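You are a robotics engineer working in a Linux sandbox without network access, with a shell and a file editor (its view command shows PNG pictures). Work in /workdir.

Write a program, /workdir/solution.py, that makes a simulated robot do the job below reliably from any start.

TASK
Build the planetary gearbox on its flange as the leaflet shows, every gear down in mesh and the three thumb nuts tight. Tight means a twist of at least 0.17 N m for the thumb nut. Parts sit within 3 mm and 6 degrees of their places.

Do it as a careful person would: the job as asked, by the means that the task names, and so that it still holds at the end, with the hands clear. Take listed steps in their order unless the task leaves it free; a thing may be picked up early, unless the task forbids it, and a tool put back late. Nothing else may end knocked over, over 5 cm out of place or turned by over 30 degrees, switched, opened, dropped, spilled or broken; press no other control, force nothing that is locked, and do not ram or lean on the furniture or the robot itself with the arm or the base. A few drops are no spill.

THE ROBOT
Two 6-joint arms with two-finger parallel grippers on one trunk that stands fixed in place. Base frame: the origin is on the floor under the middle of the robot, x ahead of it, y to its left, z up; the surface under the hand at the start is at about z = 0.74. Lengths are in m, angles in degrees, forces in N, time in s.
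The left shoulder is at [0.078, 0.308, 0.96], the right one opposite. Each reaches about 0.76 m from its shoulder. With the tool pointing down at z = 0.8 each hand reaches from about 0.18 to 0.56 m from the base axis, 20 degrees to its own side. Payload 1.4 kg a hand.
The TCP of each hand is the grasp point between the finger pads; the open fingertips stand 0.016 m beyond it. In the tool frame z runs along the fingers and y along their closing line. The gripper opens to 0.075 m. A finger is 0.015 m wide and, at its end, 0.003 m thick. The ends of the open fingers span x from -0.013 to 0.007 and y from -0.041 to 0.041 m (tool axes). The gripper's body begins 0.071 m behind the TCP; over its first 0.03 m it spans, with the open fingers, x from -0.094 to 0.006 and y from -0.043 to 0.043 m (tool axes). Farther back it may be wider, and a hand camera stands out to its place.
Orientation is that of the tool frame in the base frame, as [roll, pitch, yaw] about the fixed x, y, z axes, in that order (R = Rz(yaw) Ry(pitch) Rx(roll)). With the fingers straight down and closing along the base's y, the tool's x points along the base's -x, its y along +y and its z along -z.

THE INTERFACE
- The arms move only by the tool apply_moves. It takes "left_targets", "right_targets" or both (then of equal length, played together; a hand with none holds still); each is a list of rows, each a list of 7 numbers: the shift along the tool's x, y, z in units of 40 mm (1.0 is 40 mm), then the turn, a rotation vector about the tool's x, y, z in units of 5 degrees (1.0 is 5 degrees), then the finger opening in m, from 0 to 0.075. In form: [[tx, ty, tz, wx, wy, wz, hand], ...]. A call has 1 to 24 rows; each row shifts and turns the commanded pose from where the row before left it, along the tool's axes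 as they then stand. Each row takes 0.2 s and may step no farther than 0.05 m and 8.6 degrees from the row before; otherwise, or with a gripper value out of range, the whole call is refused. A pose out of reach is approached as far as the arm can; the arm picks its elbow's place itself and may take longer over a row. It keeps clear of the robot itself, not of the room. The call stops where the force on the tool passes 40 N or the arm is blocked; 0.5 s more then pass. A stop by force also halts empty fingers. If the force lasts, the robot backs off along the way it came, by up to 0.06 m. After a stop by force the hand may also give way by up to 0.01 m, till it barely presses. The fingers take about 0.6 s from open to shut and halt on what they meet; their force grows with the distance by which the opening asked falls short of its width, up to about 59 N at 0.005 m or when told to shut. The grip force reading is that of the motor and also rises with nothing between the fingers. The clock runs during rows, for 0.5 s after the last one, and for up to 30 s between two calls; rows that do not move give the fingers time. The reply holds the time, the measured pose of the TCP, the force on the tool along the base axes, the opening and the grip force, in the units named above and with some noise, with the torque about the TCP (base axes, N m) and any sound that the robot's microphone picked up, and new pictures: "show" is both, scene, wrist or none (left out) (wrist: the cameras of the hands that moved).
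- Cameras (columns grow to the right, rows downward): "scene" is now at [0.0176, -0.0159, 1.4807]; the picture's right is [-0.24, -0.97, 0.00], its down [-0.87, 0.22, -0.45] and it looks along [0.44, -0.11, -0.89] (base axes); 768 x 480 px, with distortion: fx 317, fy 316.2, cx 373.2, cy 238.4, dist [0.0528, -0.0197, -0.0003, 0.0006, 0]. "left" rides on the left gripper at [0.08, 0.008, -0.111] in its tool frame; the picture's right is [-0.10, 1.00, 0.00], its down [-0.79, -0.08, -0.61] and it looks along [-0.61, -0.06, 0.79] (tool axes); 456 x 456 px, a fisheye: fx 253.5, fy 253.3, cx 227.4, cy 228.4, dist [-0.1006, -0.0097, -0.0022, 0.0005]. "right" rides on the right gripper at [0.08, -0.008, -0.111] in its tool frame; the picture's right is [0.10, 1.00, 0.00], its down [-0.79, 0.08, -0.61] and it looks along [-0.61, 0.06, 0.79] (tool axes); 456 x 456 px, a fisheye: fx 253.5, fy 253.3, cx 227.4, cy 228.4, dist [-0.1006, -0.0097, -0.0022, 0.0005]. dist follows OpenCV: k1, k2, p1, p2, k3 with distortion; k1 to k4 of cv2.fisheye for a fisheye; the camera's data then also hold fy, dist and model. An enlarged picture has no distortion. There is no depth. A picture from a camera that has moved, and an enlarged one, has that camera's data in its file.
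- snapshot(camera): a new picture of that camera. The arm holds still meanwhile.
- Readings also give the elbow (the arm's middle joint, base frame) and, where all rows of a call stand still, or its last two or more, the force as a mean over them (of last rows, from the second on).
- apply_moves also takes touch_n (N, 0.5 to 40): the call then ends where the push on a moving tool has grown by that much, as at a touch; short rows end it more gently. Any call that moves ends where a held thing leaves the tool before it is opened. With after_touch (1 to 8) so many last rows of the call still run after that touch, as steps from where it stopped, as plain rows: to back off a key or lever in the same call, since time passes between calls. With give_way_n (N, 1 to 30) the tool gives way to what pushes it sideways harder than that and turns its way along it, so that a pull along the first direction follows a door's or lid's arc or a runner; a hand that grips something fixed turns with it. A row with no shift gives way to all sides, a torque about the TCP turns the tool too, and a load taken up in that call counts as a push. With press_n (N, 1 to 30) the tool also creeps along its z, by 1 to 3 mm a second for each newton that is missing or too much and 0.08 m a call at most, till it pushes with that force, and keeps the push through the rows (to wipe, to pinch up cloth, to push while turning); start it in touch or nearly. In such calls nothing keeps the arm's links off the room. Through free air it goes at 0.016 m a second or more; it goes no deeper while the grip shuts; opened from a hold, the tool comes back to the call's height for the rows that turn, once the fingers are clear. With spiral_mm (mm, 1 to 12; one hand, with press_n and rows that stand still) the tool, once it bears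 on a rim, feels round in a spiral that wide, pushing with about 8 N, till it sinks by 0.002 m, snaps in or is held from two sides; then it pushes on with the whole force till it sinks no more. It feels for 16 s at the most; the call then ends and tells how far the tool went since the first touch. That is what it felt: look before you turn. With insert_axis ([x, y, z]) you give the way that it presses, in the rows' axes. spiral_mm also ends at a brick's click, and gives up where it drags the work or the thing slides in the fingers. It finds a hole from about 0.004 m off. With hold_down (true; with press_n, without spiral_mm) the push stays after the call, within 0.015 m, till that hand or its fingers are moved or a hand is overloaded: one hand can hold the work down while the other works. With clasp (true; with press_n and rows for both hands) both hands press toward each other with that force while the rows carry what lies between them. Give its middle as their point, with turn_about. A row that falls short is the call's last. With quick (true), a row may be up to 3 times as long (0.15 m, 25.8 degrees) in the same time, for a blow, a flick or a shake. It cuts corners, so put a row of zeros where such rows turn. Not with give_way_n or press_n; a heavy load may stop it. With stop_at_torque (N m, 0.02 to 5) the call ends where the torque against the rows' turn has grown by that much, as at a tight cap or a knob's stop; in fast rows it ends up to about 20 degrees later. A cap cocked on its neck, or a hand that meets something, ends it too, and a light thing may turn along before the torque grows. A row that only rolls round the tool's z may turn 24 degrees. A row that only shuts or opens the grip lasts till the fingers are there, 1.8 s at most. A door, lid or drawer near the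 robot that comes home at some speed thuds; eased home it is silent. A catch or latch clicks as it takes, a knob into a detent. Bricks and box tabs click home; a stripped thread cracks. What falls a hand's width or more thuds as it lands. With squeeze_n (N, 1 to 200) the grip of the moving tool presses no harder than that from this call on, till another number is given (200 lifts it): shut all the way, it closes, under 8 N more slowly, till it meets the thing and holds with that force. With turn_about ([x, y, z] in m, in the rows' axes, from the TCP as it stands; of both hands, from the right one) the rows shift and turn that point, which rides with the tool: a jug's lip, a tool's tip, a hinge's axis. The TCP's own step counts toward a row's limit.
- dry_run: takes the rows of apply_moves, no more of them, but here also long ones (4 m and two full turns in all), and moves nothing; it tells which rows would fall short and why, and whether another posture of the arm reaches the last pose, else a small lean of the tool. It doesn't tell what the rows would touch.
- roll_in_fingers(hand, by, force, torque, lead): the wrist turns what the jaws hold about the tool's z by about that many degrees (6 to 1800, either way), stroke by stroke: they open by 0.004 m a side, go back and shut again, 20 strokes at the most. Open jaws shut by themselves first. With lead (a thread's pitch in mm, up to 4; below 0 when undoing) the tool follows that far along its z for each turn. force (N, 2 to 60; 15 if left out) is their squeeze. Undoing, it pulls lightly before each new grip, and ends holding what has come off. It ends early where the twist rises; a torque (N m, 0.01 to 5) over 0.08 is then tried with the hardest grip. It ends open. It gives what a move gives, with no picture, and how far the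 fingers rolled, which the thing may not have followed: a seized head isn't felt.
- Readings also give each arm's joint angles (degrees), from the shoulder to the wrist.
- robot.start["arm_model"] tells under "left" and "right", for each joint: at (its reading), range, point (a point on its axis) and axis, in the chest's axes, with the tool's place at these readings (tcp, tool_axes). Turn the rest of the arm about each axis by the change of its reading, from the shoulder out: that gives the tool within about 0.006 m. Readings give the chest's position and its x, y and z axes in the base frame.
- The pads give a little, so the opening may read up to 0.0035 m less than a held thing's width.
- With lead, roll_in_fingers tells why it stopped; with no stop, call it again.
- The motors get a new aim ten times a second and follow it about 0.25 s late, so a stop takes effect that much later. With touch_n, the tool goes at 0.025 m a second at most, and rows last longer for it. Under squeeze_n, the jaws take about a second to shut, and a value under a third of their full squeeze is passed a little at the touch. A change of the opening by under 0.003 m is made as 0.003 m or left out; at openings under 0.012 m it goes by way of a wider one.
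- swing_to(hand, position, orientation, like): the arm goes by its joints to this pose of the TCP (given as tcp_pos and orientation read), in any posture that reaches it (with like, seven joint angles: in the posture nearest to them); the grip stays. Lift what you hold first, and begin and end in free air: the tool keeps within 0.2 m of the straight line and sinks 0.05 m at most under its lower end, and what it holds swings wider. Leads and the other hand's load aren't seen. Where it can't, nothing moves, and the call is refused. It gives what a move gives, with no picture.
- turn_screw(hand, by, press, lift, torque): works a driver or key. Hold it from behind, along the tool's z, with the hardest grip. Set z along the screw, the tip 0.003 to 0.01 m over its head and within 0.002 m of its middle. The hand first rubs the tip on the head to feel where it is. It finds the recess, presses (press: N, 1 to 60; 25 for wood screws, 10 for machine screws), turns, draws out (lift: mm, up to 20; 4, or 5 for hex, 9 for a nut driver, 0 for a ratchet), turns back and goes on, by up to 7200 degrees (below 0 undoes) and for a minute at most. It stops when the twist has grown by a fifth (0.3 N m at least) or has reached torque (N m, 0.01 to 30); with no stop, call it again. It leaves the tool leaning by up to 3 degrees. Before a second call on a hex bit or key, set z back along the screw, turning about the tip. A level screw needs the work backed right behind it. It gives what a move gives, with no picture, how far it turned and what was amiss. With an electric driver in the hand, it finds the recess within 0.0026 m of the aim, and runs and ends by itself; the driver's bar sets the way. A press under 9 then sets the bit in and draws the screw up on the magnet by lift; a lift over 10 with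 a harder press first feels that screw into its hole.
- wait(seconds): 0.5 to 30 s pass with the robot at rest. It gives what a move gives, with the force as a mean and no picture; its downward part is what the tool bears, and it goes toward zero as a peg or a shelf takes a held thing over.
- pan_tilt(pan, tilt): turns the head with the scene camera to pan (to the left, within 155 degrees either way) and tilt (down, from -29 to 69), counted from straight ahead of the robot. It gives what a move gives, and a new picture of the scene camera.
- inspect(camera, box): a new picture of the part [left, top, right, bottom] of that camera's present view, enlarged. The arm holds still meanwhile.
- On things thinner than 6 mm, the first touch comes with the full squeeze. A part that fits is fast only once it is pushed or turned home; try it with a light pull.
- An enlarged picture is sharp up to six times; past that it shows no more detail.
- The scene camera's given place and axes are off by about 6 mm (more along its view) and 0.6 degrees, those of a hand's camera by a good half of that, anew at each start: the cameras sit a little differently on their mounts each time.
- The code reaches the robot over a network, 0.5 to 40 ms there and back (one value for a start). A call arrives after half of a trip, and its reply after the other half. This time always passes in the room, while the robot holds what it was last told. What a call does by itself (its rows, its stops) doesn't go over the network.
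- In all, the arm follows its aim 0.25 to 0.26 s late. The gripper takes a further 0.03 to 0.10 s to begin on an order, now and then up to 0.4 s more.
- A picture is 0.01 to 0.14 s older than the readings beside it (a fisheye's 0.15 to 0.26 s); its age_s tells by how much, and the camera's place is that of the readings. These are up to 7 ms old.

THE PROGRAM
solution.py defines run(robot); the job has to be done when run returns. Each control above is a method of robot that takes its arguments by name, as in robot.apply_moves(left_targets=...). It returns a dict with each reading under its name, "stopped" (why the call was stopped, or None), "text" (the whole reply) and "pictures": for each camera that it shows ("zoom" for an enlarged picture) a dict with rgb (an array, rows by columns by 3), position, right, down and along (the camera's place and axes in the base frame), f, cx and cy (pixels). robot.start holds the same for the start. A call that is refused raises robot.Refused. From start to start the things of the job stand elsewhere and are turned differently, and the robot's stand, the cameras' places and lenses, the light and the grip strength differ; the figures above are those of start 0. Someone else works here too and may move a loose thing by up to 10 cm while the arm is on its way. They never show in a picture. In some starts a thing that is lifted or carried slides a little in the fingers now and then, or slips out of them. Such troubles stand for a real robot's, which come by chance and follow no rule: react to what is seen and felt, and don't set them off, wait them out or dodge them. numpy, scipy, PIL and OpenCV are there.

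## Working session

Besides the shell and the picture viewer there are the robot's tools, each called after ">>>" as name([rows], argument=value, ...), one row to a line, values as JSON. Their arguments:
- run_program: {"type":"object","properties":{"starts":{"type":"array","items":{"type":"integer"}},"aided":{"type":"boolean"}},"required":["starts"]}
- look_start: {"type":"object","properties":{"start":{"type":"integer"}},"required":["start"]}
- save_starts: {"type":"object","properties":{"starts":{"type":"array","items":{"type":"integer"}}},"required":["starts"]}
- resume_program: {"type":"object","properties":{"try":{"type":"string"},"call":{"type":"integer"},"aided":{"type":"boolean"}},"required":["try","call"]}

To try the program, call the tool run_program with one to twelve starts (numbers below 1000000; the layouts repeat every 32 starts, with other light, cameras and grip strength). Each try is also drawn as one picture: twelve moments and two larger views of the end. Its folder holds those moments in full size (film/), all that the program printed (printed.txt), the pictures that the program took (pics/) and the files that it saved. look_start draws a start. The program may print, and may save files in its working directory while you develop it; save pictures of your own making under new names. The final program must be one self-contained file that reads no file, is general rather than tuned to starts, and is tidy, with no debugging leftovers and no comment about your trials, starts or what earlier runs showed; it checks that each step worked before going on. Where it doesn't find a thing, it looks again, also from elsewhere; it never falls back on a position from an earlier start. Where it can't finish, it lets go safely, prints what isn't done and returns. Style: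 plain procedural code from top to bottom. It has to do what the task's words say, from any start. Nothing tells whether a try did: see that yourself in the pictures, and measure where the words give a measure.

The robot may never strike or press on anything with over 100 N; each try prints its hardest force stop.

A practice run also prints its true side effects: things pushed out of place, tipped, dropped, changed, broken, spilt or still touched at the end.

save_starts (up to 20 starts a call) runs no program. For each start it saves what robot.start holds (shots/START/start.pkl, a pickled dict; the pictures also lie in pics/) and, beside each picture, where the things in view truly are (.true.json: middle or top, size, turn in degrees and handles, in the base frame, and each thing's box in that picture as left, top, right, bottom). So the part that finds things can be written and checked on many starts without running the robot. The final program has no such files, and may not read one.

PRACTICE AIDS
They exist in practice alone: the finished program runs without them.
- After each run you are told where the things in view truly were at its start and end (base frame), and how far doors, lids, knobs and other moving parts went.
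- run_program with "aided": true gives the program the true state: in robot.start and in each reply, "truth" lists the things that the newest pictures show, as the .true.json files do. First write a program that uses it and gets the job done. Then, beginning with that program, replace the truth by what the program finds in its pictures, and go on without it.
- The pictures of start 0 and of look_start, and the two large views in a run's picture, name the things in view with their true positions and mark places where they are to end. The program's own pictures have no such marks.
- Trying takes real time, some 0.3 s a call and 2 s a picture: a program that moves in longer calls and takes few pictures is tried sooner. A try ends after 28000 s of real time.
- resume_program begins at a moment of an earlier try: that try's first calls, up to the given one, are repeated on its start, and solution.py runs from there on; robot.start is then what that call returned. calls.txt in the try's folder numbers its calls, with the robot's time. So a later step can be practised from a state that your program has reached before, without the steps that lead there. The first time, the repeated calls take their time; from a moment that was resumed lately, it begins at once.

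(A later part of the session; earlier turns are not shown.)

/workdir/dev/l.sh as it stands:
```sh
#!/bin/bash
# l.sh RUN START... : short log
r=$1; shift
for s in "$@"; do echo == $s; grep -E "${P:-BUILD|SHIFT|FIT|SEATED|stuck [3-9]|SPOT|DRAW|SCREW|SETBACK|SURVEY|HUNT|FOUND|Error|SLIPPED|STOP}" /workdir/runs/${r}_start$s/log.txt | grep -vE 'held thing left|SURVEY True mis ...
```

>>> run_program(starts=[89,121,150,87,108,34,37,41,48,51,94,96], aided=true)

```text
start 89: the program ran to its end; ended at 2557 s after 1658 calls; force stops 0; side effects: none; picture: runs/037_start89/film.png
truly, at the start (base frame, m): gearbox flange middle [0.568, 0.072, 0.791], turned 78.0 degrees; bronze bush middle [0.658, 0.361, 0.749], turned 74.0 degrees; blue output carrier middle [0.474, 0.44, 0.763], turned 105.0 degrees; orange sun carrier middle [0.467, -0.138, 0.76], turned -101.0 degrees; ring gear middle [0.643, 0.251, 0.753], turned -110.0 degrees; planet gear middle [0.528, 0.202, 0.749], turned -45.0 degrees; planet gear middle [0.462, 0.112, 0.749], turned 96.0 degrees; planet gear middle [0.384, 0.089, 0.749], turned 165.0 degrees; ring gear middle [0.592, -0.123, 0.753], turned -77.0 degrees; planet gear middle [0.471, -0.386, 0.749], turned 159.0 degrees; planet gear middle [0.68, -0.263, 0.749], turned -22.0 degrees; planet gear middle [0.752, -0.273, 0.749], turned -172.0 degrees; red sun gear middle [0.382, 0.199, 0.764], turned -160.0 degrees; gearbox cover middle [0.415, -0.015, 0.753], turned -102.0 degrees; thumb nut middle [0.383, -0.151, 0.746], turned -53.0 degrees; thumb nut middle [0.551, -0.225, 0.746], turned -19.0 degrees
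truly, at the end (base frame, m): gearbox flange middle [0.427, -0.182, 0.791], turned 58.0 degrees; bronze bush middle [0.427, -0.182, 0.759], turned -38.0 degrees; blue output carrier middle [0.427, -0.182, 0.769], turned 90.0 degrees; orange sun carrier middle [0.427, -0.183, 0.798], turned -84.0 degrees; ring gear middle [0.426, -0.188, 0.799], turned 178.0 degrees; planet gear middle [0.451, -0.18, 0.811], turned -51.0 degrees; planet gear middle [0.439, -0.203, 0.785], turned 52.0 degrees; planet gear middle [0.403, -0.183, 0.785], turned 113.0 degrees; ring gear middle [0.432, -0.179, 0.773], turned -62.0 degrees; planet gear middle [0.439, -0.162, 0.785], turned -154.0 degrees; planet gear middle [0.413, -0.163, 0.811], turned 10.0 degrees; planet gear middle [0.417, -0.204, 0.811], turned -110.0 degrees; red sun gear middle [0.427, -0.182, 0.826], turned 152.0 degrees; gearbox cover middle [0.432, -0.178, 0.825], turned -62.0 degrees; thumb nut middle [0.385, -0.155, 0.833], turned -81.0 degrees; thumb nut middle [0.424, -0.231, 0.833], turned -60.0 degrees
Setback: the arm was stopped on its way
The gearbox is built and its nuts are tight.

start 121: the program ran to its end; ended at 2575 s after 1666 calls; force stops 0; side effects: none; picture: runs/037_start121/film.png
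truly, at the start (base frame, m): gearbox flange middle [0.568, 0.072, 0.791], turned 78.0 degrees; bronze bush middle [0.658, 0.361, 0.749], turned 74.0 degrees; blue output carrier middle [0.474, 0.44, 0.763], turned 105.0 degrees; orange sun carrier middle [0.467, -0.138, 0.76], turned -101.0 degrees; ring gear middle [0.643, 0.251, 0.753], turned -110.0 degrees; planet gear middle [0.528, 0.202, 0.749], turned -45.0 degrees; planet gear middle [0.462, 0.112, 0.749], turned 96.0 degrees; planet gear middle [0.384, 0.089, 0.749], turned 165.0 degrees; ring gear middle [0.592, -0.123, 0.753], turned -77.0 degrees; planet gear middle [0.471, -0.386, 0.749], turned 159.0 degrees; planet gear middle [0.68, -0.263, 0.749], turned -22.0 degrees; planet gear middle [0.752, -0.273, 0.749], turned -172.0 degrees; red sun gear middle [0.382, 0.199, 0.764], turned -160.0 degrees; gearbox cover middle [0.415, -0.015, 0.753], turned -102.0 degrees; thumb nut middle [0.383, -0.151, 0.746], turned -53.0 degrees; thumb nut middle [0.551, -0.225, 0.746], turned -19.0 degrees
truly, at the end (base frame, m): gearbox flange middle [0.424, -0.174, 0.791], turned 36.0 degrees; bronze bush middle [0.424, -0.175, 0.759], turned -9.0 degrees; blue output carrier middle [0.424, -0.175, 0.769], turned 11.0 degrees; orange sun carrier middle [0.424, -0.175, 0.798], turned -127.0 degrees; ring gear middle [0.421, -0.18, 0.799], turned 157.0 degrees; planet gear middle [0.427, -0.151, 0.811], turned -88.0 degrees; planet gear middle [0.42, -0.151, 0.785], turned 29.0 degrees; planet gear middle [0.406, -0.191, 0.785], turned -150.0 degrees; ring gear middle [0.431, -0.174, 0.773], turned -84.0 degrees; planet gear middle [0.447, -0.183, 0.785], turned -120.0 degrees; planet gear middle [0.443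, -0.189, 0.811], turned 4.0 degrees; planet gear middle [0.402, -0.184, 0.811], turned -148.0 degrees; red sun gear middle [0.424, -0.174, 0.826], turned 134.0 degrees; gearbox cover middle [0.431, -0.174, 0.825], turned -83.0 degrees; thumb nut middle [0.405, -0.219, 0.833], turned -92.0 degrees; thumb nut middle [0.395, -0.135, 0.833], turned -37.0 degrees
The gearbox is built and its nuts are tight.

start 150: the program ran to its end; ended at 2142 s after 1349 calls; force stops 0; side effects: none; picture: runs/037_start150/film.png
truly, at the start (base frame, m): gearbox flange middle [0.429, -0.022, 0.791], turned -102.0 degrees; bronze bush middle [0.382, 0.169, 0.749], turned 27.0 degrees; blue output carrier middle [0.414, 0.359, 0.763], turned 87.0 degrees; orange sun carrier middle [0.305, -0.28, 0.76], turned 151.0 degrees; ring gear middle [0.55, 0.215, 0.753], turned -87.0 degrees; planet gear middle [0.282, 0.279, 0.749], turned -146.0 degrees; planet gear middle [0.429, 0.088, 0.749], turned -171.0 degrees; planet gear middle [0.506, 0.113, 0.749], turned 75.0 degrees; ring gear middle [0.427, -0.237, 0.753], turned 109.0 degrees; planet gear middle [0.61, -0.371, 0.749], turned -17.0 degrees; planet gear middle [0.221, -0.23, 0.749], turned 47.0 degrees; planet gear middle [0.506, -0.361, 0.749], turned 117.0 degrees; red sun gear middle [0.252, -0.156, 0.764], turned -128.0 degrees; gearbox cover middle [0.276, -0.01, 0.753], turned -75.0 degrees; thumb nut middle [0.483, -0.468, 0.746], turned 158.0 degrees; thumb nut middle [0.312, -0.134, 0.746], turned -71.0 degrees
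truly, at the end (base frame, m): gearbox flange middle [0.354, -0.068, 0.791], turned -150.0 degrees; bronze bush middle [0.355, -0.068, 0.759], turned -11.0 degrees; blue output carrier middle [0.355, -0.067, 0.769], turned -1.0 degrees; orange sun carrier middle [0.355, -0.067, 0.798], turned -153.0 degrees; ring gear middle [0.358, -0.074, 0.799], turned -150.0 degrees; planet gear middle [0.366, -0.089, 0.811], turned 94.0 degrees; planet gear middle [0.334, -0.079, 0.785], turned -146.0 degrees; planet gear middle [0.376, -0.08, 0.785], turned 3.0 degrees; ring gear middle [0.358, -0.073, 0.773], turned -150.0 degrees; planet gear middle [0.331, -0.066, 0.811], turned 37.0 degrees; planet gear middle [0.368, -0.047, 0.811], turned 38.0 degrees; planet gear middle [0.355, -0.043, 0.785], turned 154.0 degrees; red sun gear middle [0.355, -0.068, 0.826], turned -133.0 degrees; gearbox cover middle [0.358, -0.073, 0.825], turned -149.0 degrees; thumb nut middle [0.379, -0.025, 0.833], turned -175.0 degrees; thumb nut middle [0.379, -0.11, 0.833], turned -126.0 degrees
The gearbox is built and its nuts are tight.

start 87: the program ran to its end; ended at 2170 s after 1361 calls; force stops 0; side effects: none; picture: runs/037_start87/film.png
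truly, at the start (base frame, m): gearbox flange middle [0.453, 0.022, 0.791], turned -74.0 degrees; bronze bush middle [0.5, 0.42, 0.749], turned -58.0 degrees; blue output carrier middle [0.276, 0.433, 0.763], turned -4.0 degrees; orange sun carrier middle [0.301, -0.089, 0.76], turned -179.0 degrees; ring gear middle [0.454, 0.205, 0.753], turned 177.0 degrees; planet gear middle [0.359, 0.147, 0.749], turned 59.0 degrees; planet gear middle [0.493, 0.358, 0.749], turned -144.0 degrees; planet gear middle [0.472, 0.303, 0.749], turned 110.0 degrees; ring gear middle [0.411, -0.129, 0.753], turned -102.0 degrees; planet gear middle [0.414, -0.219, 0.749], turned -92.0 degrees; planet gear middle [0.257, -0.393, 0.749], turned 46.0 degrees; planet gear middle [0.509, -0.195, 0.749], turned 62.0 degrees; red sun gear middle [0.251, 0.16, 0.764], turned -136.0 degrees; gearbox cover middle [0.293, 0.034, 0.753], turned -15.0 degrees; thumb nut middle [0.306, -0.302, 0.746], turned 131.0 degrees; thumb nut middle [0.441, -0.328, 0.746], turned 169.0 degrees
truly, at the end (base frame, m): gearbox flange middle [0.323, 0.072, 0.791], turned 0.0 degrees; bronze bush middle [0.323, 0.071, 0.759], turned -138.0 degrees; blue output carrier middle [0.323, 0.071, 0.769], turned -70.0 degrees; orange sun carrier middle [0.323, 0.07, 0.798], turned -132.0 degrees; ring gear middle [0.317, 0.068, 0.799], turned 120.0 degrees; planet gear middle [0.346, 0.079, 0.785], turned -10.0 degrees; planet gear middle [0.341, 0.055, 0.811], turned 172.0 degrees; planet gear middle [0.301, 0.063, 0.811], turned 113.0 degrees; ring gear middle [0.324, 0.078, 0.773], turned 0.0 degrees; planet gear middle [0.319, 0.047, 0.785], turned -39.0 degrees; planet gear middle [0.305, 0.086, 0.785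], turned 167.0 degrees; planet gear middle [0.328, 0.094, 0.811], turned 144.0 degrees; red sun gear middle [0.323, 0.071, 0.826], turned -137.0 degrees; gearbox cover middle [0.323, 0.078, 0.825], turned 0.0 degrees; thumb nut middle [0.28, 0.047, 0.833], turned 153.0 degrees; thumb nut middle [0.365, 0.047, 0.833], turned -176.0 degrees
Setback: the planet is not where it was
The gearbox is built and its nuts are tight.

start 108: the program ran to its end; ended at 2077 s after 1314 calls; force stops 0; side effects: none; picture: runs/037_start108/film.png
truly, at the start (base frame, m): gearbox flange middle [0.472, -0.009, 0.791], turned -92.0 degrees; bronze bush middle [0.557, 0.277, 0.749], turned 166.0 degrees; blue output carrier middle [0.342, 0.149, 0.763], turned 113.0 degrees; orange sun carrier middle [0.403, -0.198, 0.76], turned 41.0 degrees; ring gear middle [0.526, 0.163, 0.753], turned 18.0 degrees; planet gear middle [0.595, 0.066, 0.749], turned -20.0 degrees; planet gear middle [0.302, 0.294, 0.749], turned 78.0 degrees; planet gear middle [0.287, 0.222, 0.749], turned -180.0 degrees; ring gear middle [0.558, -0.161, 0.753], turned 81.0 degrees; planet gear middle [0.319, -0.29, 0.749], turned -6.0 degrees; planet gear middle [0.445, -0.465, 0.749], turned -107.0 degrees; planet gear middle [0.357, -0.069, 0.749], turned 106.0 degrees; red sun gear middle [0.408, 0.225, 0.764], turned -133.0 degrees; gearbox cover middle [0.329, 0.034, 0.753], turned 71.0 degrees; thumb nut middle [0.268, -0.12, 0.746], turned -71.0 degrees; thumb nut middle [0.513, -0.297, 0.746], turned -83.0 degrees
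truly, at the end (base frame, m): gearbox flange middle [0.322, 0.053, 0.791], turned -7.0 degrees; blue output carrier middle [0.322, 0.053, 0.769], turned 148.0 degrees; orange sun carrier middle [0.323, 0.052, 0.798], turned 105.0 degrees; ring gear middle [0.322, 0.059, 0.773], turned -7.0 degrees; planet gear middle [0.34, 0.036, 0.811], turned -22.0 degrees; planet gear middle [0.309, 0.032, 0.785], turned 6.0 degrees; planet gear middle [0.346, 0.052, 0.785], turned 135.0 degrees; ring gear middle [0.316, 0.05, 0.799], turned 113.0 degrees; planet gear middle [0.311, 0.074, 0.785], turned 41.0 degrees; planet gear middle [0.3, 0.046, 0.811], turned -20.0 degrees; planet gear middle [0.329, 0.076, 0.811], turned 155.0 degrees; red sun gear middle [0.322, 0.053, 0.826], turned -156.0 degrees; gearbox cover middle [0.316, 0.051, 0.825], turned 113.0 degrees; thumb nut middle [0.277, 0.034, 0.833], turned -95.0 degrees; thumb nut middle [0.361, 0.024, 0.833], turned -78.0 degrees; thumb nut middle [0.328, 0.102, 0.833], turned 93.0 degrees
The gearbox is built and its nuts are tight.

start 34: the program ran to its end; ended at 2177 s after 1351 calls; force stops 0; side effects: none; picture: runs/037_start34/film.png
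truly, at the start (base frame, m): gearbox flange middle [0.507, 0.029, 0.791], turned -85.0 degrees; bronze bush middle [0.401, 0.35, 0.749], turned 41.0 degrees; blue output carrier middle [0.33, 0.176, 0.761], turned 154.0 degrees; orange sun carrier middle [0.435, -0.159, 0.76], turned -179.0 degrees; ring gear middle [0.528, 0.18, 0.753], turned -152.0 degrees; planet gear middle [0.544, 0.413, 0.749], turned 21.0 degrees; planet gear middle [0.528, 0.296, 0.749], turned -2.0 degrees; planet gear middle [0.435, 0.45, 0.749], turned -122.0 degrees; ring gear middle [0.545, -0.134, 0.753], turned 18.0 degrees; planet gear middle [0.648, -0.202, 0.749], turned -134.0 degrees; planet gear middle [0.297, -0.165, 0.749], turned 50.0 degrees; planet gear middle [0.35, -0.03, 0.749], turned -60.0 degrees; red sun gear middle [0.42, -0.085, 0.764], turned 160.0 degrees; gearbox cover middle [0.316, 0.07, 0.753], turned -82.0 degrees; thumb nut middle [0.464, -0.35, 0.746], turned 91.0 degrees; thumb nut middle [0.485, -0.3, 0.746], turned 100.0 degrees
truly, at the end (base frame, m): gearbox flange middle [0.367, 0.069, 0.791], turned -36.0 degrees; bronze bush middle [0.367, 0.07, 0.759], turned -27.0 degrees; blue output carrier middle [0.366, 0.07, 0.769], turned -12.0 degrees; orange sun carrier middle [0.366, 0.069, 0.798], turned -145.0 degrees; ring gear middle [0.369, 0.064, 0.773], turned -156.0 degrees; planet gear middle [0.38, 0.05, 0.811], turned -25.0 degrees; planet gear middle [0.344, 0.062, 0.785], turned -27.0 degrees; planet gear middle [0.384, 0.054, 0.785], turned 123.0 degrees; ring gear middle [0.36, 0.07, 0.799], turned 84.0 degrees; planet gear middle [0.376, 0.091, 0.811], turned -28.0 degrees; planet gear middle [0.342, 0.067, 0.811], turned 61.0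 degrees; planet gear middle [0.371, 0.094, 0.785], turned 1.0 degrees; red sun gear middle [0.366, 0.07, 0.826], turned -173.0 degrees; gearbox cover middle [0.369, 0.064, 0.825], turned -156.0 degrees; thumb nut middle [0.396, 0.109, 0.833], turned 84.0 degrees; thumb nut middle [0.386, 0.025, 0.833], turned 118.0 degrees
Setback: the planet is not where it was
The gearbox is built and its nuts are tight.

start 37: the program ran to its end; ended at 2067 s after 1280 calls; force stops 0; side effects: none; picture: runs/037_start37/film.png
truly, at the start (base frame, m): gearbox flange middle [0.494, 0.093, 0.791], turned -35.0 degrees; bronze bush middle [0.292, 0.435, 0.749], turned 148.0 degrees; blue output carrier middle [0.381, 0.357, 0.761], turned 149.0 degrees; orange sun carrier middle [0.396, -0.317, 0.76], turned -72.0 degrees; ring gear middle [0.497, 0.25, 0.753], turned -91.0 degrees; planet gear middle [0.576, 0.349, 0.749], turned 95.0 degrees; planet gear middle [0.299, 0.194, 0.749], turned -163.0 degrees; planet gear middle [0.349, 0.207, 0.749], turned -18.0 degrees; ring gear middle [0.468, -0.082, 0.753], turned -33.0 degrees; planet gear middle [0.578, -0.087, 0.749], turned 170.0 degrees; planet gear middle [0.28, -0.085, 0.749], turned 23.0 degrees; planet gear middle [0.393, -0.187, 0.749], turned -161.0 degrees; red sun gear middle [0.3, -0.147, 0.764], turned 145.0 degrees; gearbox cover middle [0.322, 0.072, 0.753], turned -67.0 degrees; thumb nut middle [0.604, -0.188, 0.746], turned 4.0 degrees; thumb nut middle [0.396, -0.236, 0.746], turned -22.0 degrees
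truly, at the end (base frame, m): gearbox flange middle [0.33, 0.079, 0.791], turned 3.0 degrees; bronze bush middle [0.33, 0.079, 0.759], turned 78.0 degrees; blue output carrier middle [0.33, 0.079, 0.769], turned 113.0 degrees; orange sun carrier middle [0.33, 0.079, 0.798], turned 21.0 degrees; ring gear middle [0.336, 0.076, 0.773], turned -117.0 degrees; planet gear middle [0.354, 0.075, 0.811], turned 58.0 degrees; planet gear middle [0.333, 0.103, 0.785], turned 146.0 degrees; planet gear middle [0.349, 0.064, 0.785], turned -37.0 degrees; ring gear middle [0.33, 0.085, 0.799], turned 3.0 degrees; planet gear middle [0.315, 0.061, 0.811], turned 151.0 degrees; planet gear middle [0.308, 0.069, 0.785], turned 26.0 degrees; planet gear middle [0.322, 0.102, 0.811], turned -91.0 degrees; red sun gear middle [0.329, 0.079, 0.826], turned 162.0 degrees; gearbox cover middle [0.335, 0.076, 0.825], turned -117.0 degrees; thumb nut middle [0.327, 0.128, 0.833], turned 21.0 degrees; thumb nut middle [0.289, 0.052, 0.833], turned -26.0 degrees
The gearbox is built and its nuts are tight.

start 41: the program ran to its end; ended at 2430 s after 1529 calls; force stops 0; side effects: none; picture: runs/037_start41/film.png
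truly, at the start (base frame, m): gearbox flange middle [0.612, -0.006, 0.791], turned -74.0 degrees; bronze bush middle [0.4, 0.27, 0.749], turned -41.0 degrees; blue output carrier middle [0.448, 0.197, 0.761], turned 100.0 degrees; orange sun carrier middle [0.523, -0.475, 0.76], turned 174.0 degrees; ring gear middle [0.653, 0.153, 0.753], turned -62.0 degrees; planet gear middle [0.418, 0.11, 0.749], turned -171.0 degrees; planet gear middle [0.715, 0.327, 0.749], turned -125.0 degrees; planet gear middle [0.5, 0.229, 0.749], turned 46.0 degrees; ring gear middle [0.591, -0.168, 0.753], turned -179.0 degrees; planet gear middle [0.655, -0.297, 0.749], turned -46.0 degrees; planet gear middle [0.432, -0.249, 0.749], turned 90.0 degrees; planet gear middle [0.502, -0.089, 0.749], turned -4.0 degrees; red sun gear middle [0.55, -0.349, 0.764], turned 26.0 degrees; gearbox cover middle [0.393, -0.066, 0.753], turned -35.0 degrees; thumb nut middle [0.538, -0.399, 0.746], turned 179.0 degrees; thumb nut middle [0.473, -0.183, 0.746], turned -71.0 degrees
truly, at the end (base frame, m): gearbox flange middle [0.425, -0.197, 0.791], turned -85.0 degrees; bronze bush middle [0.425, -0.197, 0.759], turned -125.0 degrees; blue output carrier middle [0.425, -0.197, 0.769], turned 60.0 degrees; orange sun carrier middle [0.425, -0.198, 0.798], turned -163.0 degrees; ring gear middle [0.422, -0.203, 0.799], turned 155.0 degrees; planet gear middle [0.404, -0.185, 0.785], turned -140.0 degrees; planet gear middle [0.432, -0.22, 0.811], turned 132.0 degrees; planet gear middle [0.401, -0.192, 0.811], turned -51.0 degrees; ring gear middle [0.422, -0.203, 0.773], turned 155.0 degrees; planet gear middle [0.441, -0.18, 0.811], turned -18.0 degrees; planet gear middle [0.446, -0.186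, 0.785], turned 45.0 degrees; planet gear middle [0.425, -0.221, 0.785], turned 17.0 degrees; red sun gear middle [0.425, -0.197, 0.826], turned 24.0 degrees; gearbox cover middle [0.432, -0.196, 0.825], turned -85.0 degrees; thumb nut middle [0.397, -0.157, 0.833], turned 180.0 degrees; thumb nut middle [0.404, -0.241, 0.833], turned -101.0 degrees
The gearbox is built and its nuts are tight.

start 48: the program ran to its end; ended at 2281 s after 1445 calls; force stops 0; side effects: none; picture: runs/037_start48/film.png
truly, at the start (base frame, m): gearbox flange middle [0.474, 0.05, 0.791], turned -90.0 degrees; bronze bush middle [0.524, 0.379, 0.749], turned 118.0 degrees; blue output carrier middle [0.366, 0.442, 0.763], turned -115.0 degrees; orange sun carrier middle [0.407, -0.282, 0.76], turned 154.0 degrees; ring gear middle [0.454, 0.203, 0.753], turned -69.0 degrees; planet gear middle [0.264, 0.298, 0.749], turned 165.0 degrees; planet gear middle [0.354, 0.323, 0.749], turned 175.0 degrees; planet gear middle [0.432, 0.34, 0.749], turned -84.0 degrees; ring gear middle [0.521, -0.104, 0.753], turned 43.0 degrees; planet gear middle [0.494, -0.291, 0.749], turned 114.0 degrees; planet gear middle [0.31, -0.17, 0.749], turned -10.0 degrees; planet gear middle [0.324, -0.103, 0.749], turned 34.0 degrees; red sun gear middle [0.592, 0.01, 0.764], turned -144.0 degrees; gearbox cover middle [0.328, 0.049, 0.753], turned 37.0 degrees; thumb nut middle [0.541, -0.447, 0.746], turned -40.0 degrees; thumb nut middle [0.69, -0.174, 0.746], turned -4.0 degrees
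truly, at the end (base frame, m): gearbox flange middle [0.342, 0.074, 0.791], turned -74.0 degrees; bronze bush middle [0.342, 0.075, 0.759], turned 44.0 degrees; blue output carrier middle [0.342, 0.075, 0.769], turned -133.0 degrees; orange sun carrier middle [0.343, 0.074, 0.798], turned 170.0 degrees; ring gear middle [0.348, 0.076, 0.773], turned -74.0 degrees; planet gear middle [0.36, 0.058, 0.785], turned -170.0 degrees; planet gear middle [0.32, 0.068, 0.785], turned 100.0 degrees; planet gear middle [0.348, 0.098, 0.785], turned -101.0 degrees; ring gear middle [0.338, 0.079, 0.799], turned 46.0 degrees; planet gear middle [0.366, 0.083, 0.811], turned 127.0 degrees; planet gear middle [0.325, 0.089, 0.811], turned 64.0 degrees; planet gear middle [0.339, 0.051, 0.811], turned 38.0 degrees; red sun gear middle [0.342, 0.074, 0.826], turned -176.0 degrees; gearbox cover middle [0.337, 0.079, 0.825], turned 46.0 degrees; thumb nut middle [0.307, 0.108, 0.833], turned -4.0 degrees; thumb nut middle [0.389, 0.088, 0.833], turned 18.0 degrees
Setback: the cover slipped out of the fingers
The gearbox is built and its nuts are tight.

start 51: the program ran to its end; ended at 2187 s after 1372 calls; force stops 0; side effects: none; picture: runs/037_start51/film.png
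truly, at the start (base frame, m): gearbox flange middle [0.487, 0.06, 0.791], turned -89.0 degrees; bronze bush middle [0.312, 0.148, 0.749], turned -15.0 degrees; blue output carrier middle [0.282, 0.26, 0.763], turned -120.0 degrees; orange sun carrier middle [0.431, -0.277, 0.76], turned 176.0 degrees; ring gear middle [0.479, 0.36, 0.753], turned 75.0 degrees; planet gear middle [0.386, 0.324, 0.749], turned -7.0 degrees; planet gear middle [0.588, 0.234, 0.749], turned -3.0 degrees; planet gear middle [0.407, 0.221, 0.749], turned 97.0 degrees; ring gear middle [0.429, -0.101, 0.753], turned 97.0 degrees; planet gear middle [0.595, -0.273, 0.749], turned 123.0 degrees; planet gear middle [0.348, -0.223, 0.749], turned 114.0 degrees; planet gear middle [0.308, -0.043, 0.749], turned -127.0 degrees; red sun gear middle [0.538, 0.156, 0.764], turned 164.0 degrees; gearbox cover middle [0.354, 0.051, 0.753], turned -93.0 degrees; thumb nut middle [0.312, -0.109, 0.746], turned 67.0 degrees; thumb nut middle [0.385, -0.422, 0.746], turned 168.0 degrees
truly, at the end (base frame, m): gearbox flange middle [0.336, 0.053, 0.791], turned -101.0 degrees; bronze bush middle [0.336, 0.053, 0.759], turned -66.0 degrees; blue output carrier middle [0.336, 0.053, 0.769], turned -128.0 degrees; orange sun carrier middle [0.335, 0.053, 0.798], turned 153.0 degrees; ring gear middle [0.334, 0.06, 0.799], turned 19.0 degrees; planet gear middle [0.313, 0.044, 0.785], turned -108.0 degrees; planet gear middle [0.323, 0.074, 0.811], turned -69.0 degrees; planet gear middle [0.339, 0.077, 0.785], turned 102.0 degrees; ring gear middle [0.331, 0.049, 0.773], turned 139.0 degrees; planet gear middle [0.325, 0.032, 0.811], turned 116.0 degrees; planet gear middle [0.355, 0.038, 0.785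], turned 106.0 degrees; planet gear middle [0.359, 0.054, 0.811], turned -98.0 degrees; red sun gear middle [0.336, 0.053, 0.826], turned 133.0 degrees; gearbox cover middle [0.342, 0.053, 0.825], turned -101.0 degrees; thumb nut middle [0.32, 0.1, 0.833], turned 56.0 degrees; thumb nut middle [0.304, 0.016, 0.833], turned -144.0 degrees
Setback: the ring is not where it was
The gearbox is built and its nuts are tight.

start 94: the program ran to its end; ended at 2215 s after 1411 calls; force stops 0; side effects: none; picture: runs/037_start94/film.png
truly, at the start (base frame, m): gearbox flange middle [0.463, -0.018, 0.791], turned -84.0 degrees; bronze bush middle [0.343, -0.119, 0.749], turned 108.0 degrees; blue output carrier middle [0.27, 0.198, 0.763], turned 13.0 degrees; orange sun carrier middle [0.495, -0.169, 0.76], turned 112.0 degrees; ring gear middle [0.46, 0.198, 0.753], turned -102.0 degrees; planet gear middle [0.337, 0.334, 0.749], turned 39.0 degrees; planet gear middle [0.432, 0.354, 0.749], turned 102.0 degrees; planet gear middle [0.536, 0.101, 0.749], turned -131.0 degrees; ring gear middle [0.511, -0.453, 0.753], turned 105.0 degrees; planet gear middle [0.277, -0.335, 0.749], turned -124.0 degrees; planet gear middle [0.593, -0.258, 0.749], turned -18.0 degrees; planet gear middle [0.443, -0.352, 0.749], turned -54.0 degrees; red sun gear middle [0.576, -0.06, 0.764], turned -141.0 degrees; gearbox cover middle [0.282, 0.064, 0.753], turned -56.0 degrees; thumb nut middle [0.368, -0.208, 0.746], turned 65.0 degrees; thumb nut middle [0.394, -0.263, 0.746], turned -21.0 degrees
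truly, at the end (base frame, m): gearbox flange middle [0.317, -0.087, 0.791], turned -177.0 degrees; bronze bush middle [0.317, -0.087, 0.759], turned 99.0 degrees; blue output carrier middle [0.316, -0.087, 0.769], turned -61.0 degrees; orange sun carrier middle [0.317, -0.087, 0.798], turned 135.0 degrees; ring gear middle [0.317, -0.093, 0.799], turned -177.0 degrees; planet gear middle [0.311, -0.064, 0.811], turned -19.0 degrees; planet gear middle [0.3, -0.104, 0.811], turned 39.0 degrees; planet gear middle [0.34, -0.093, 0.811], turned -113.0 degrees; ring gear middle [0.317, -0.093, 0.773], turned -177.0 degrees; planet gear middle [0.337, -0.076, 0.785], turned -48.0 degrees; planet gear middle [0.316, -0.111, 0.785], turned 102.0 degrees; planet gear middle [0.295, -0.074, 0.785], turned -50.0 degrees; red sun gear middle [0.317, -0.087, 0.826], turned -129.0 degrees; gearbox cover middle [0.322, -0.083, 0.825], turned -57.0 degrees; thumb nut middle [0.358, -0.06, 0.833], turned 50.0 degrees; thumb nut middle [0.273, -0.064, 0.833], turned -16.0 degrees
Setback: the ring slipped out of the fingers
Setback: the arm was stopped on its way
Setback: the nut can't be made out on its stud
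Setback: the nut can't be made out on its stud
The gearbox is built and its nuts are tight.

start 96: the program ran to its end; ended at 2131 s after 1325 calls; force stops 0; side effects: none; picture: runs/037_start96/film.png
truly, at the start (base frame, m): gearbox flange middle [0.568, 0.018, 0.791], turned 42.0 degrees; bronze bush middle [0.371, 0.133, 0.749], turned 156.0 degrees; blue output carrier middle [0.392, 0.291, 0.763], turned 165.0 degrees; orange sun carrier middle [0.419, -0.301, 0.76], turned -49.0 degrees; ring gear middle [0.518, 0.217, 0.753], turned 28.0 degrees; planet gear middle [0.633, 0.167, 0.749], turned -30.0 degrees; planet gear middle [0.373, 0.395, 0.749], turned -77.0 degrees; planet gear middle [0.6, 0.414, 0.749], turned -66.0 degrees; ring gear middle [0.585, -0.223, 0.753], turned -112.0 degrees; planet gear middle [0.561, -0.12, 0.749], turned -46.0 degrees; planet gear middle [0.309, 0.054, 0.749], turned -70.0 degrees; planet gear middle [0.358, -0.211, 0.749], turned 151.0 degrees; red sun gear middle [0.533, -0.344, 0.764], turned 177.0 degrees; gearbox cover middle [0.401, -0.042, 0.753], turned -98.0 degrees; thumb nut middle [0.406, -0.138, 0.746], turned -30.0 degrees; thumb nut middle [0.355, -0.392, 0.746], turned -120.0 degrees
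truly, at the end (base frame, m): gearbox flange middle [0.383, -0.094, 0.791], turned 8.0 degrees; bronze bush middle [0.383, -0.094, 0.759], turned 53.0 degrees; blue output carrier middle [0.383, -0.094, 0.769], turned 15.0 degrees; orange sun carrier middle [0.382, -0.095, 0.798], turned -55.0 degrees; ring gear middle [0.381, -0.088, 0.799], turned 8.0 degrees; planet gear middle [0.402, -0.081, 0.811], turned -73.0 degrees; planet gear middle [0.36, -0.084, 0.811], turned -166.0 degrees; planet gear middle [0.384, -0.119, 0.811], turned -133.0 degrees; ring gear middle [0.389, -0.097, 0.773], turned -112.0 degrees; planet gear middle [0.376, -0.071, 0.785], turned 23.0 degrees; planet gear middle [0.365, -0.111, 0.785], turned -64.0 degrees; planet gear middle [0.406, -0.101, 0.785], turned 114.0 degrees; red sun gear middle [0.382, -0.094, 0.826], turned -127.0 degrees; gearbox cover middle [0.389, -0.097, 0.825], turned -112.0 degrees; thumb nut middle [0.428, -0.112, 0.833], turned -56.0 degrees; thumb nut middle [0.344, -0.124, 0.833], turned -103.0 degrees
The gearbox is built and its nuts are tight.
```

```bash
cd /workdir && P='SHIFT|SPOT|DRAW|SCREW|SETBACK|SURVEY|HUNT|FOUND|Error|SLIPPED|STOP' dev/l.sh 037 94 89 48 87 | head -90; python3 dev/nutstat.py 037 2>&1 | tail -45
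```

```text
== 94
 119 p23 SPOT [340 -70 740]
 125 p24 SHIFT bush right [ 348 -121] to [ 470 -264] lean 0.00 tilt 0.00 to 0.00
 159 p28 DRAW right [468 -21] to [340 -70] lean 10
 380 p58 SETBACK the ring slipped out of the fingers [build_next, take, check_hold, check_grip, lose]
 390 p59 HUNT ring [ 529 -462] top 20 sup 0.86 [ 521 -460 738 ] tilt 0.72
 390 p60 FOUND ring table [ 521 -459 739] tilt 0.84
 727 p116 SETBACK the arm was stopped on its way [build_next, fit_in, travel]
 736 p117 HUNT ring [469 194] top 20 sup 0.80 [456 135 735] tilt 2.97
 736 p118 FOUND ring table [457 135 737] tilt 0.44
1010 p164 SHIFT red right [582 -63] to [ 442 -138] lean 28 tilt 0.00 to 0.00
1275 p212 SCREW right [365 -63 832 ] 385
1545 p225 SCREW right [280 -67 832 ] 320
1585 p228 SETBACK the nut cant be made out on its stud [screw_down, see_nut, lose]
1595 p230 HUNT nut [282 -66] top 110 sup 0.88 [281 -67 832] tilt 0.41
1595 p231 FOUND nut stack [281 -67 832] tilt 0.86
1604 p238 SCREW right [ 325 -138 832 ] 311
1889 p251 SCREW right [282 -68 832 ] 321
2109 p261 SETBACK the nut cant be made out on its stud [screw_down, see_nut, lose]
2120 p263 HUNT nut [282 -66] top 110 sup 0.89 [281 -67 828] tilt 0.37
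2120 p264 FOUND nut stack [282 -66 827] tilt 1.94
2128 p271 SCREW right [279 -67 827] 319
== 89
 118 p23 SPOT [ 430 -190 740]
 123 p24 SHIFT cover right [416 -12] to [ 442 -488] lean 10 tilt 0.00 to 0.00
 144 p26 SETBACK the arm was stopped on its way [prepare_work_spot, shift_thing, put_down, travel]
 153 p27 HUNT cover [426 -26] top 20 sup 0.77 [446 -29 739 ] tilt 0.21
 153 p28 FOUND cover table [446 -29 739] tilt 0.27
 182 p36 SHIFT cover right [447 -28] to [ 442 -488] lean 10 tilt 0.00 to 0.00
 222 p41 SHIFT ring right [ 594 -123] to [ 526 -306] lean 28 tilt 0.00 to 0.00
 262 p46 SHIFT orange right [ 474 -136] to [ 414 -348] lean 10 tilt 0.00 to 0.00
 307 p51 SHIFT nut right [ 390 -150] to [386 -26] lean 0.00 tilt 0.00 to 0.00
 338 p55 DRAW right [575 74] to [ 430 -190] lean 42
 419 p67 SHIFT bush left [666 364] to [442 -54] lean 36 tilt 0.00 to 0.00
 524 p80 SHIFT blue left [481 442] to [456 -54] lean 20 tilt 0.00 to 0.00
 792 p121 SHIFT planet right [467 114] to [ 484 -306] lean 36 tilt 0.00 to 0.00
 943 p142 SHIFT ring left [645 254] to [484 -40] lean 36 tilt 0.00 to 0.00
1056 p155 SHIFT planet right [ 687 -263] to [ 484 -306] lean 42 tilt 0.00 to 0.00
1167 p174 SHIFT planet left [535 203] to [428 -68] lean 20 tilt 0.00 to 0.00
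1275 p189 SHIFT planet right [ 759 -273] to [ 484 -306] lean 55 tilt 0.00 to 0.00
1374 p204 SHIFT red right [388 202] to [ 456 -306] lean 36 tilt 0.00 to 0.00
1634 p247 SHIFT nut right [ 692 -183] to [ 484 -306] lean 42 tilt 0.00 to 0.00
1720 p259 SCREW right [ 391 -156 832 ] 361
1999 p272 SCREW right [ 431 -230 832 ] 377
2269 p285 SCREW right [ 475 -159 832 ] 438
== 48
 118 p23 SPOT [340 70 740]
 123 p24 SHIFT cover right [337 43 ] to [ 344 -390] lean 10 tilt 0.00 to 0.00
 141 p25 SETBACK the cover slipped out of the fingers [prepare_work_spot, shift_thing, take, check_hold, check_grip, lose]
 163 p26 HUNT cover [338 43] top 20 sup 0.80 [342 37 737] tilt 2.41
 163 p27 FOUND cover table [342 36 740] tilt 0.28
 191 p35 SHIFT cover right [341 38] to [ 344 -390] lean 10 tilt 0.00 to 0.00
 226 p39 DRAW left [481 47] to [340 70] lean 10
1101 p172 SHIFT red left [598 6.62] to [456 156] lean 42 tilt 0.00 to 0.00
1378 p215 SHIFT nut right [ 694 -178] to [316 -40] lean 42 tilt 0.00 to 0.00
1468 p229 SCREW left [336 23 832 ] 390
1735 p242 SCREW left [313 106 832 ] 319
2009 p255 SCREW left [396 83 832 ] 399
== 87
 120 p23 SPOT [340 50 740]
 125 p24 SHIFT cover right [293 27] to [ 372 -418] lean 0.00 tilt 0.00 to 0.00
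 161 p28 DRAW left [454 19] to [340 50] lean 10
 237 p35 SHIFT planet left [359 151] to [372 296] lean 0.00 tilt 0.00 to 0.00
 809 p119 SETBACK the planet is not where it was [build_next, look_first, find_loose, lose]
 818 p120 HUNT planet [477 299] top 20 sup 0.52 [489 349 760] tilt 9.11
1316 p207 SCREW left [284 43 832 ] 341
1598 p220 SCREW left [369 42 832 ] 402
1881 p233 SCREW left [328 118 832 ] 324
434 dev pct [-4.2  -0.33 -0.22 -0.    0.22  0.72  4.18]
sup [0.45   0.4933 0.55   0.76  ] tip [0.32   0.6633 0.84   0.95  ]
first [87.73   90.7185 91.88   91.966  92.03  ]
037_start121 264 [91.31  0.49  0.92   nan  0.  ]
037_start121 265 [ 9.072e+01  5.200e-01  8.500e-01 -1.200e-01  2.100e+02]
037_start121 266 [ 9.02e+01  4.90e-01  9.40e-01 -5.00e-02  2.10e+02]
037_start121 267 [ 8.968e+01  5.000e-01  9.400e-01 -5.000e-02  2.100e+02]
037_start121 268 [8.929e+01 5.100e-01 9.500e-01 8.000e-02 2.100e+02]
037_start121 269 [8.884e+01 5.300e-01 8.500e-01 2.000e-02 2.100e+02]
037_start121 270 [ 92.01   0.5    0.67   3.64 210.  ]
037_start121 271 [ 88.3    0.52   0.83  -3.24 210.  ]
037_start121 272 [ 92.01   0.51   0.7    4.18 210.  ]
037_start121 273 [ 87.55   0.52   0.74  -3.99 210.  ]
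037_start121 274 [ 91.31   0.45   0.53   4.11 159.  ]
037_start121 275 [ 86.76   0.59   0.93  -4.2  156.  ]
037_start41 243 [8.923e+01 5.100e-01 7.700e-01 1.200e-01 2.100e+02]
037_start41 248 [ 86.88   0.57   0.86  -0.47 150.  ]
037_start94 227 [87.73  0.52  0.55   nan  0.  ]
037_start94 228 [ 87.96   0.53   0.32   0.7  210.  ]
037_start94 254 [ 9.058e+01  5.300e-01  9.300e-01 -1.800e-01  2.100e+02]
037_start94 255 [9.012e+01 4.900e-01 9.500e-01 1.000e-02 2.100e+02]
037_start94 256 [ 89.35   0.55   0.66  -0.3  210.  ]
037_start94 257 [ 89.09   0.53   0.82   0.21 210.  ]
037_start94 261 [ 88.22   0.45   0.41   1.25 204.  ]
end heights [86.76   86.84   87.015  87.1425 87.18  ] n4 [ 3.    4.    8.   13.25 14.  ]
('037_start34', 86.98, [0.25, 0.28, 0.33, 0.36, 0.37, 0.41], -0.4, 14)
('037_start48', 87.08, [0.28, 0.35, 0.32, 0.37, 0.39, 0.46], -1.11, 12)
('037_start87', 86.84, [0.28, 0.29, 0.35, 0.39, 0.37, 0.43], 0.8, 13)
('037_start89', 87.04, [0.22, 0.25, 0.31, 0.33, 0.37, 0.38], 0.48, 11)
('037_start89', 87.15, [0.25, 0.32, 0.35, 0.38, 0.39, 0.46], 0.25, 11)
('037_start96', 87.03, [0.36, 0.35, 0.25, 0.33, 0.43, 0.42], -0.57, 14)
```

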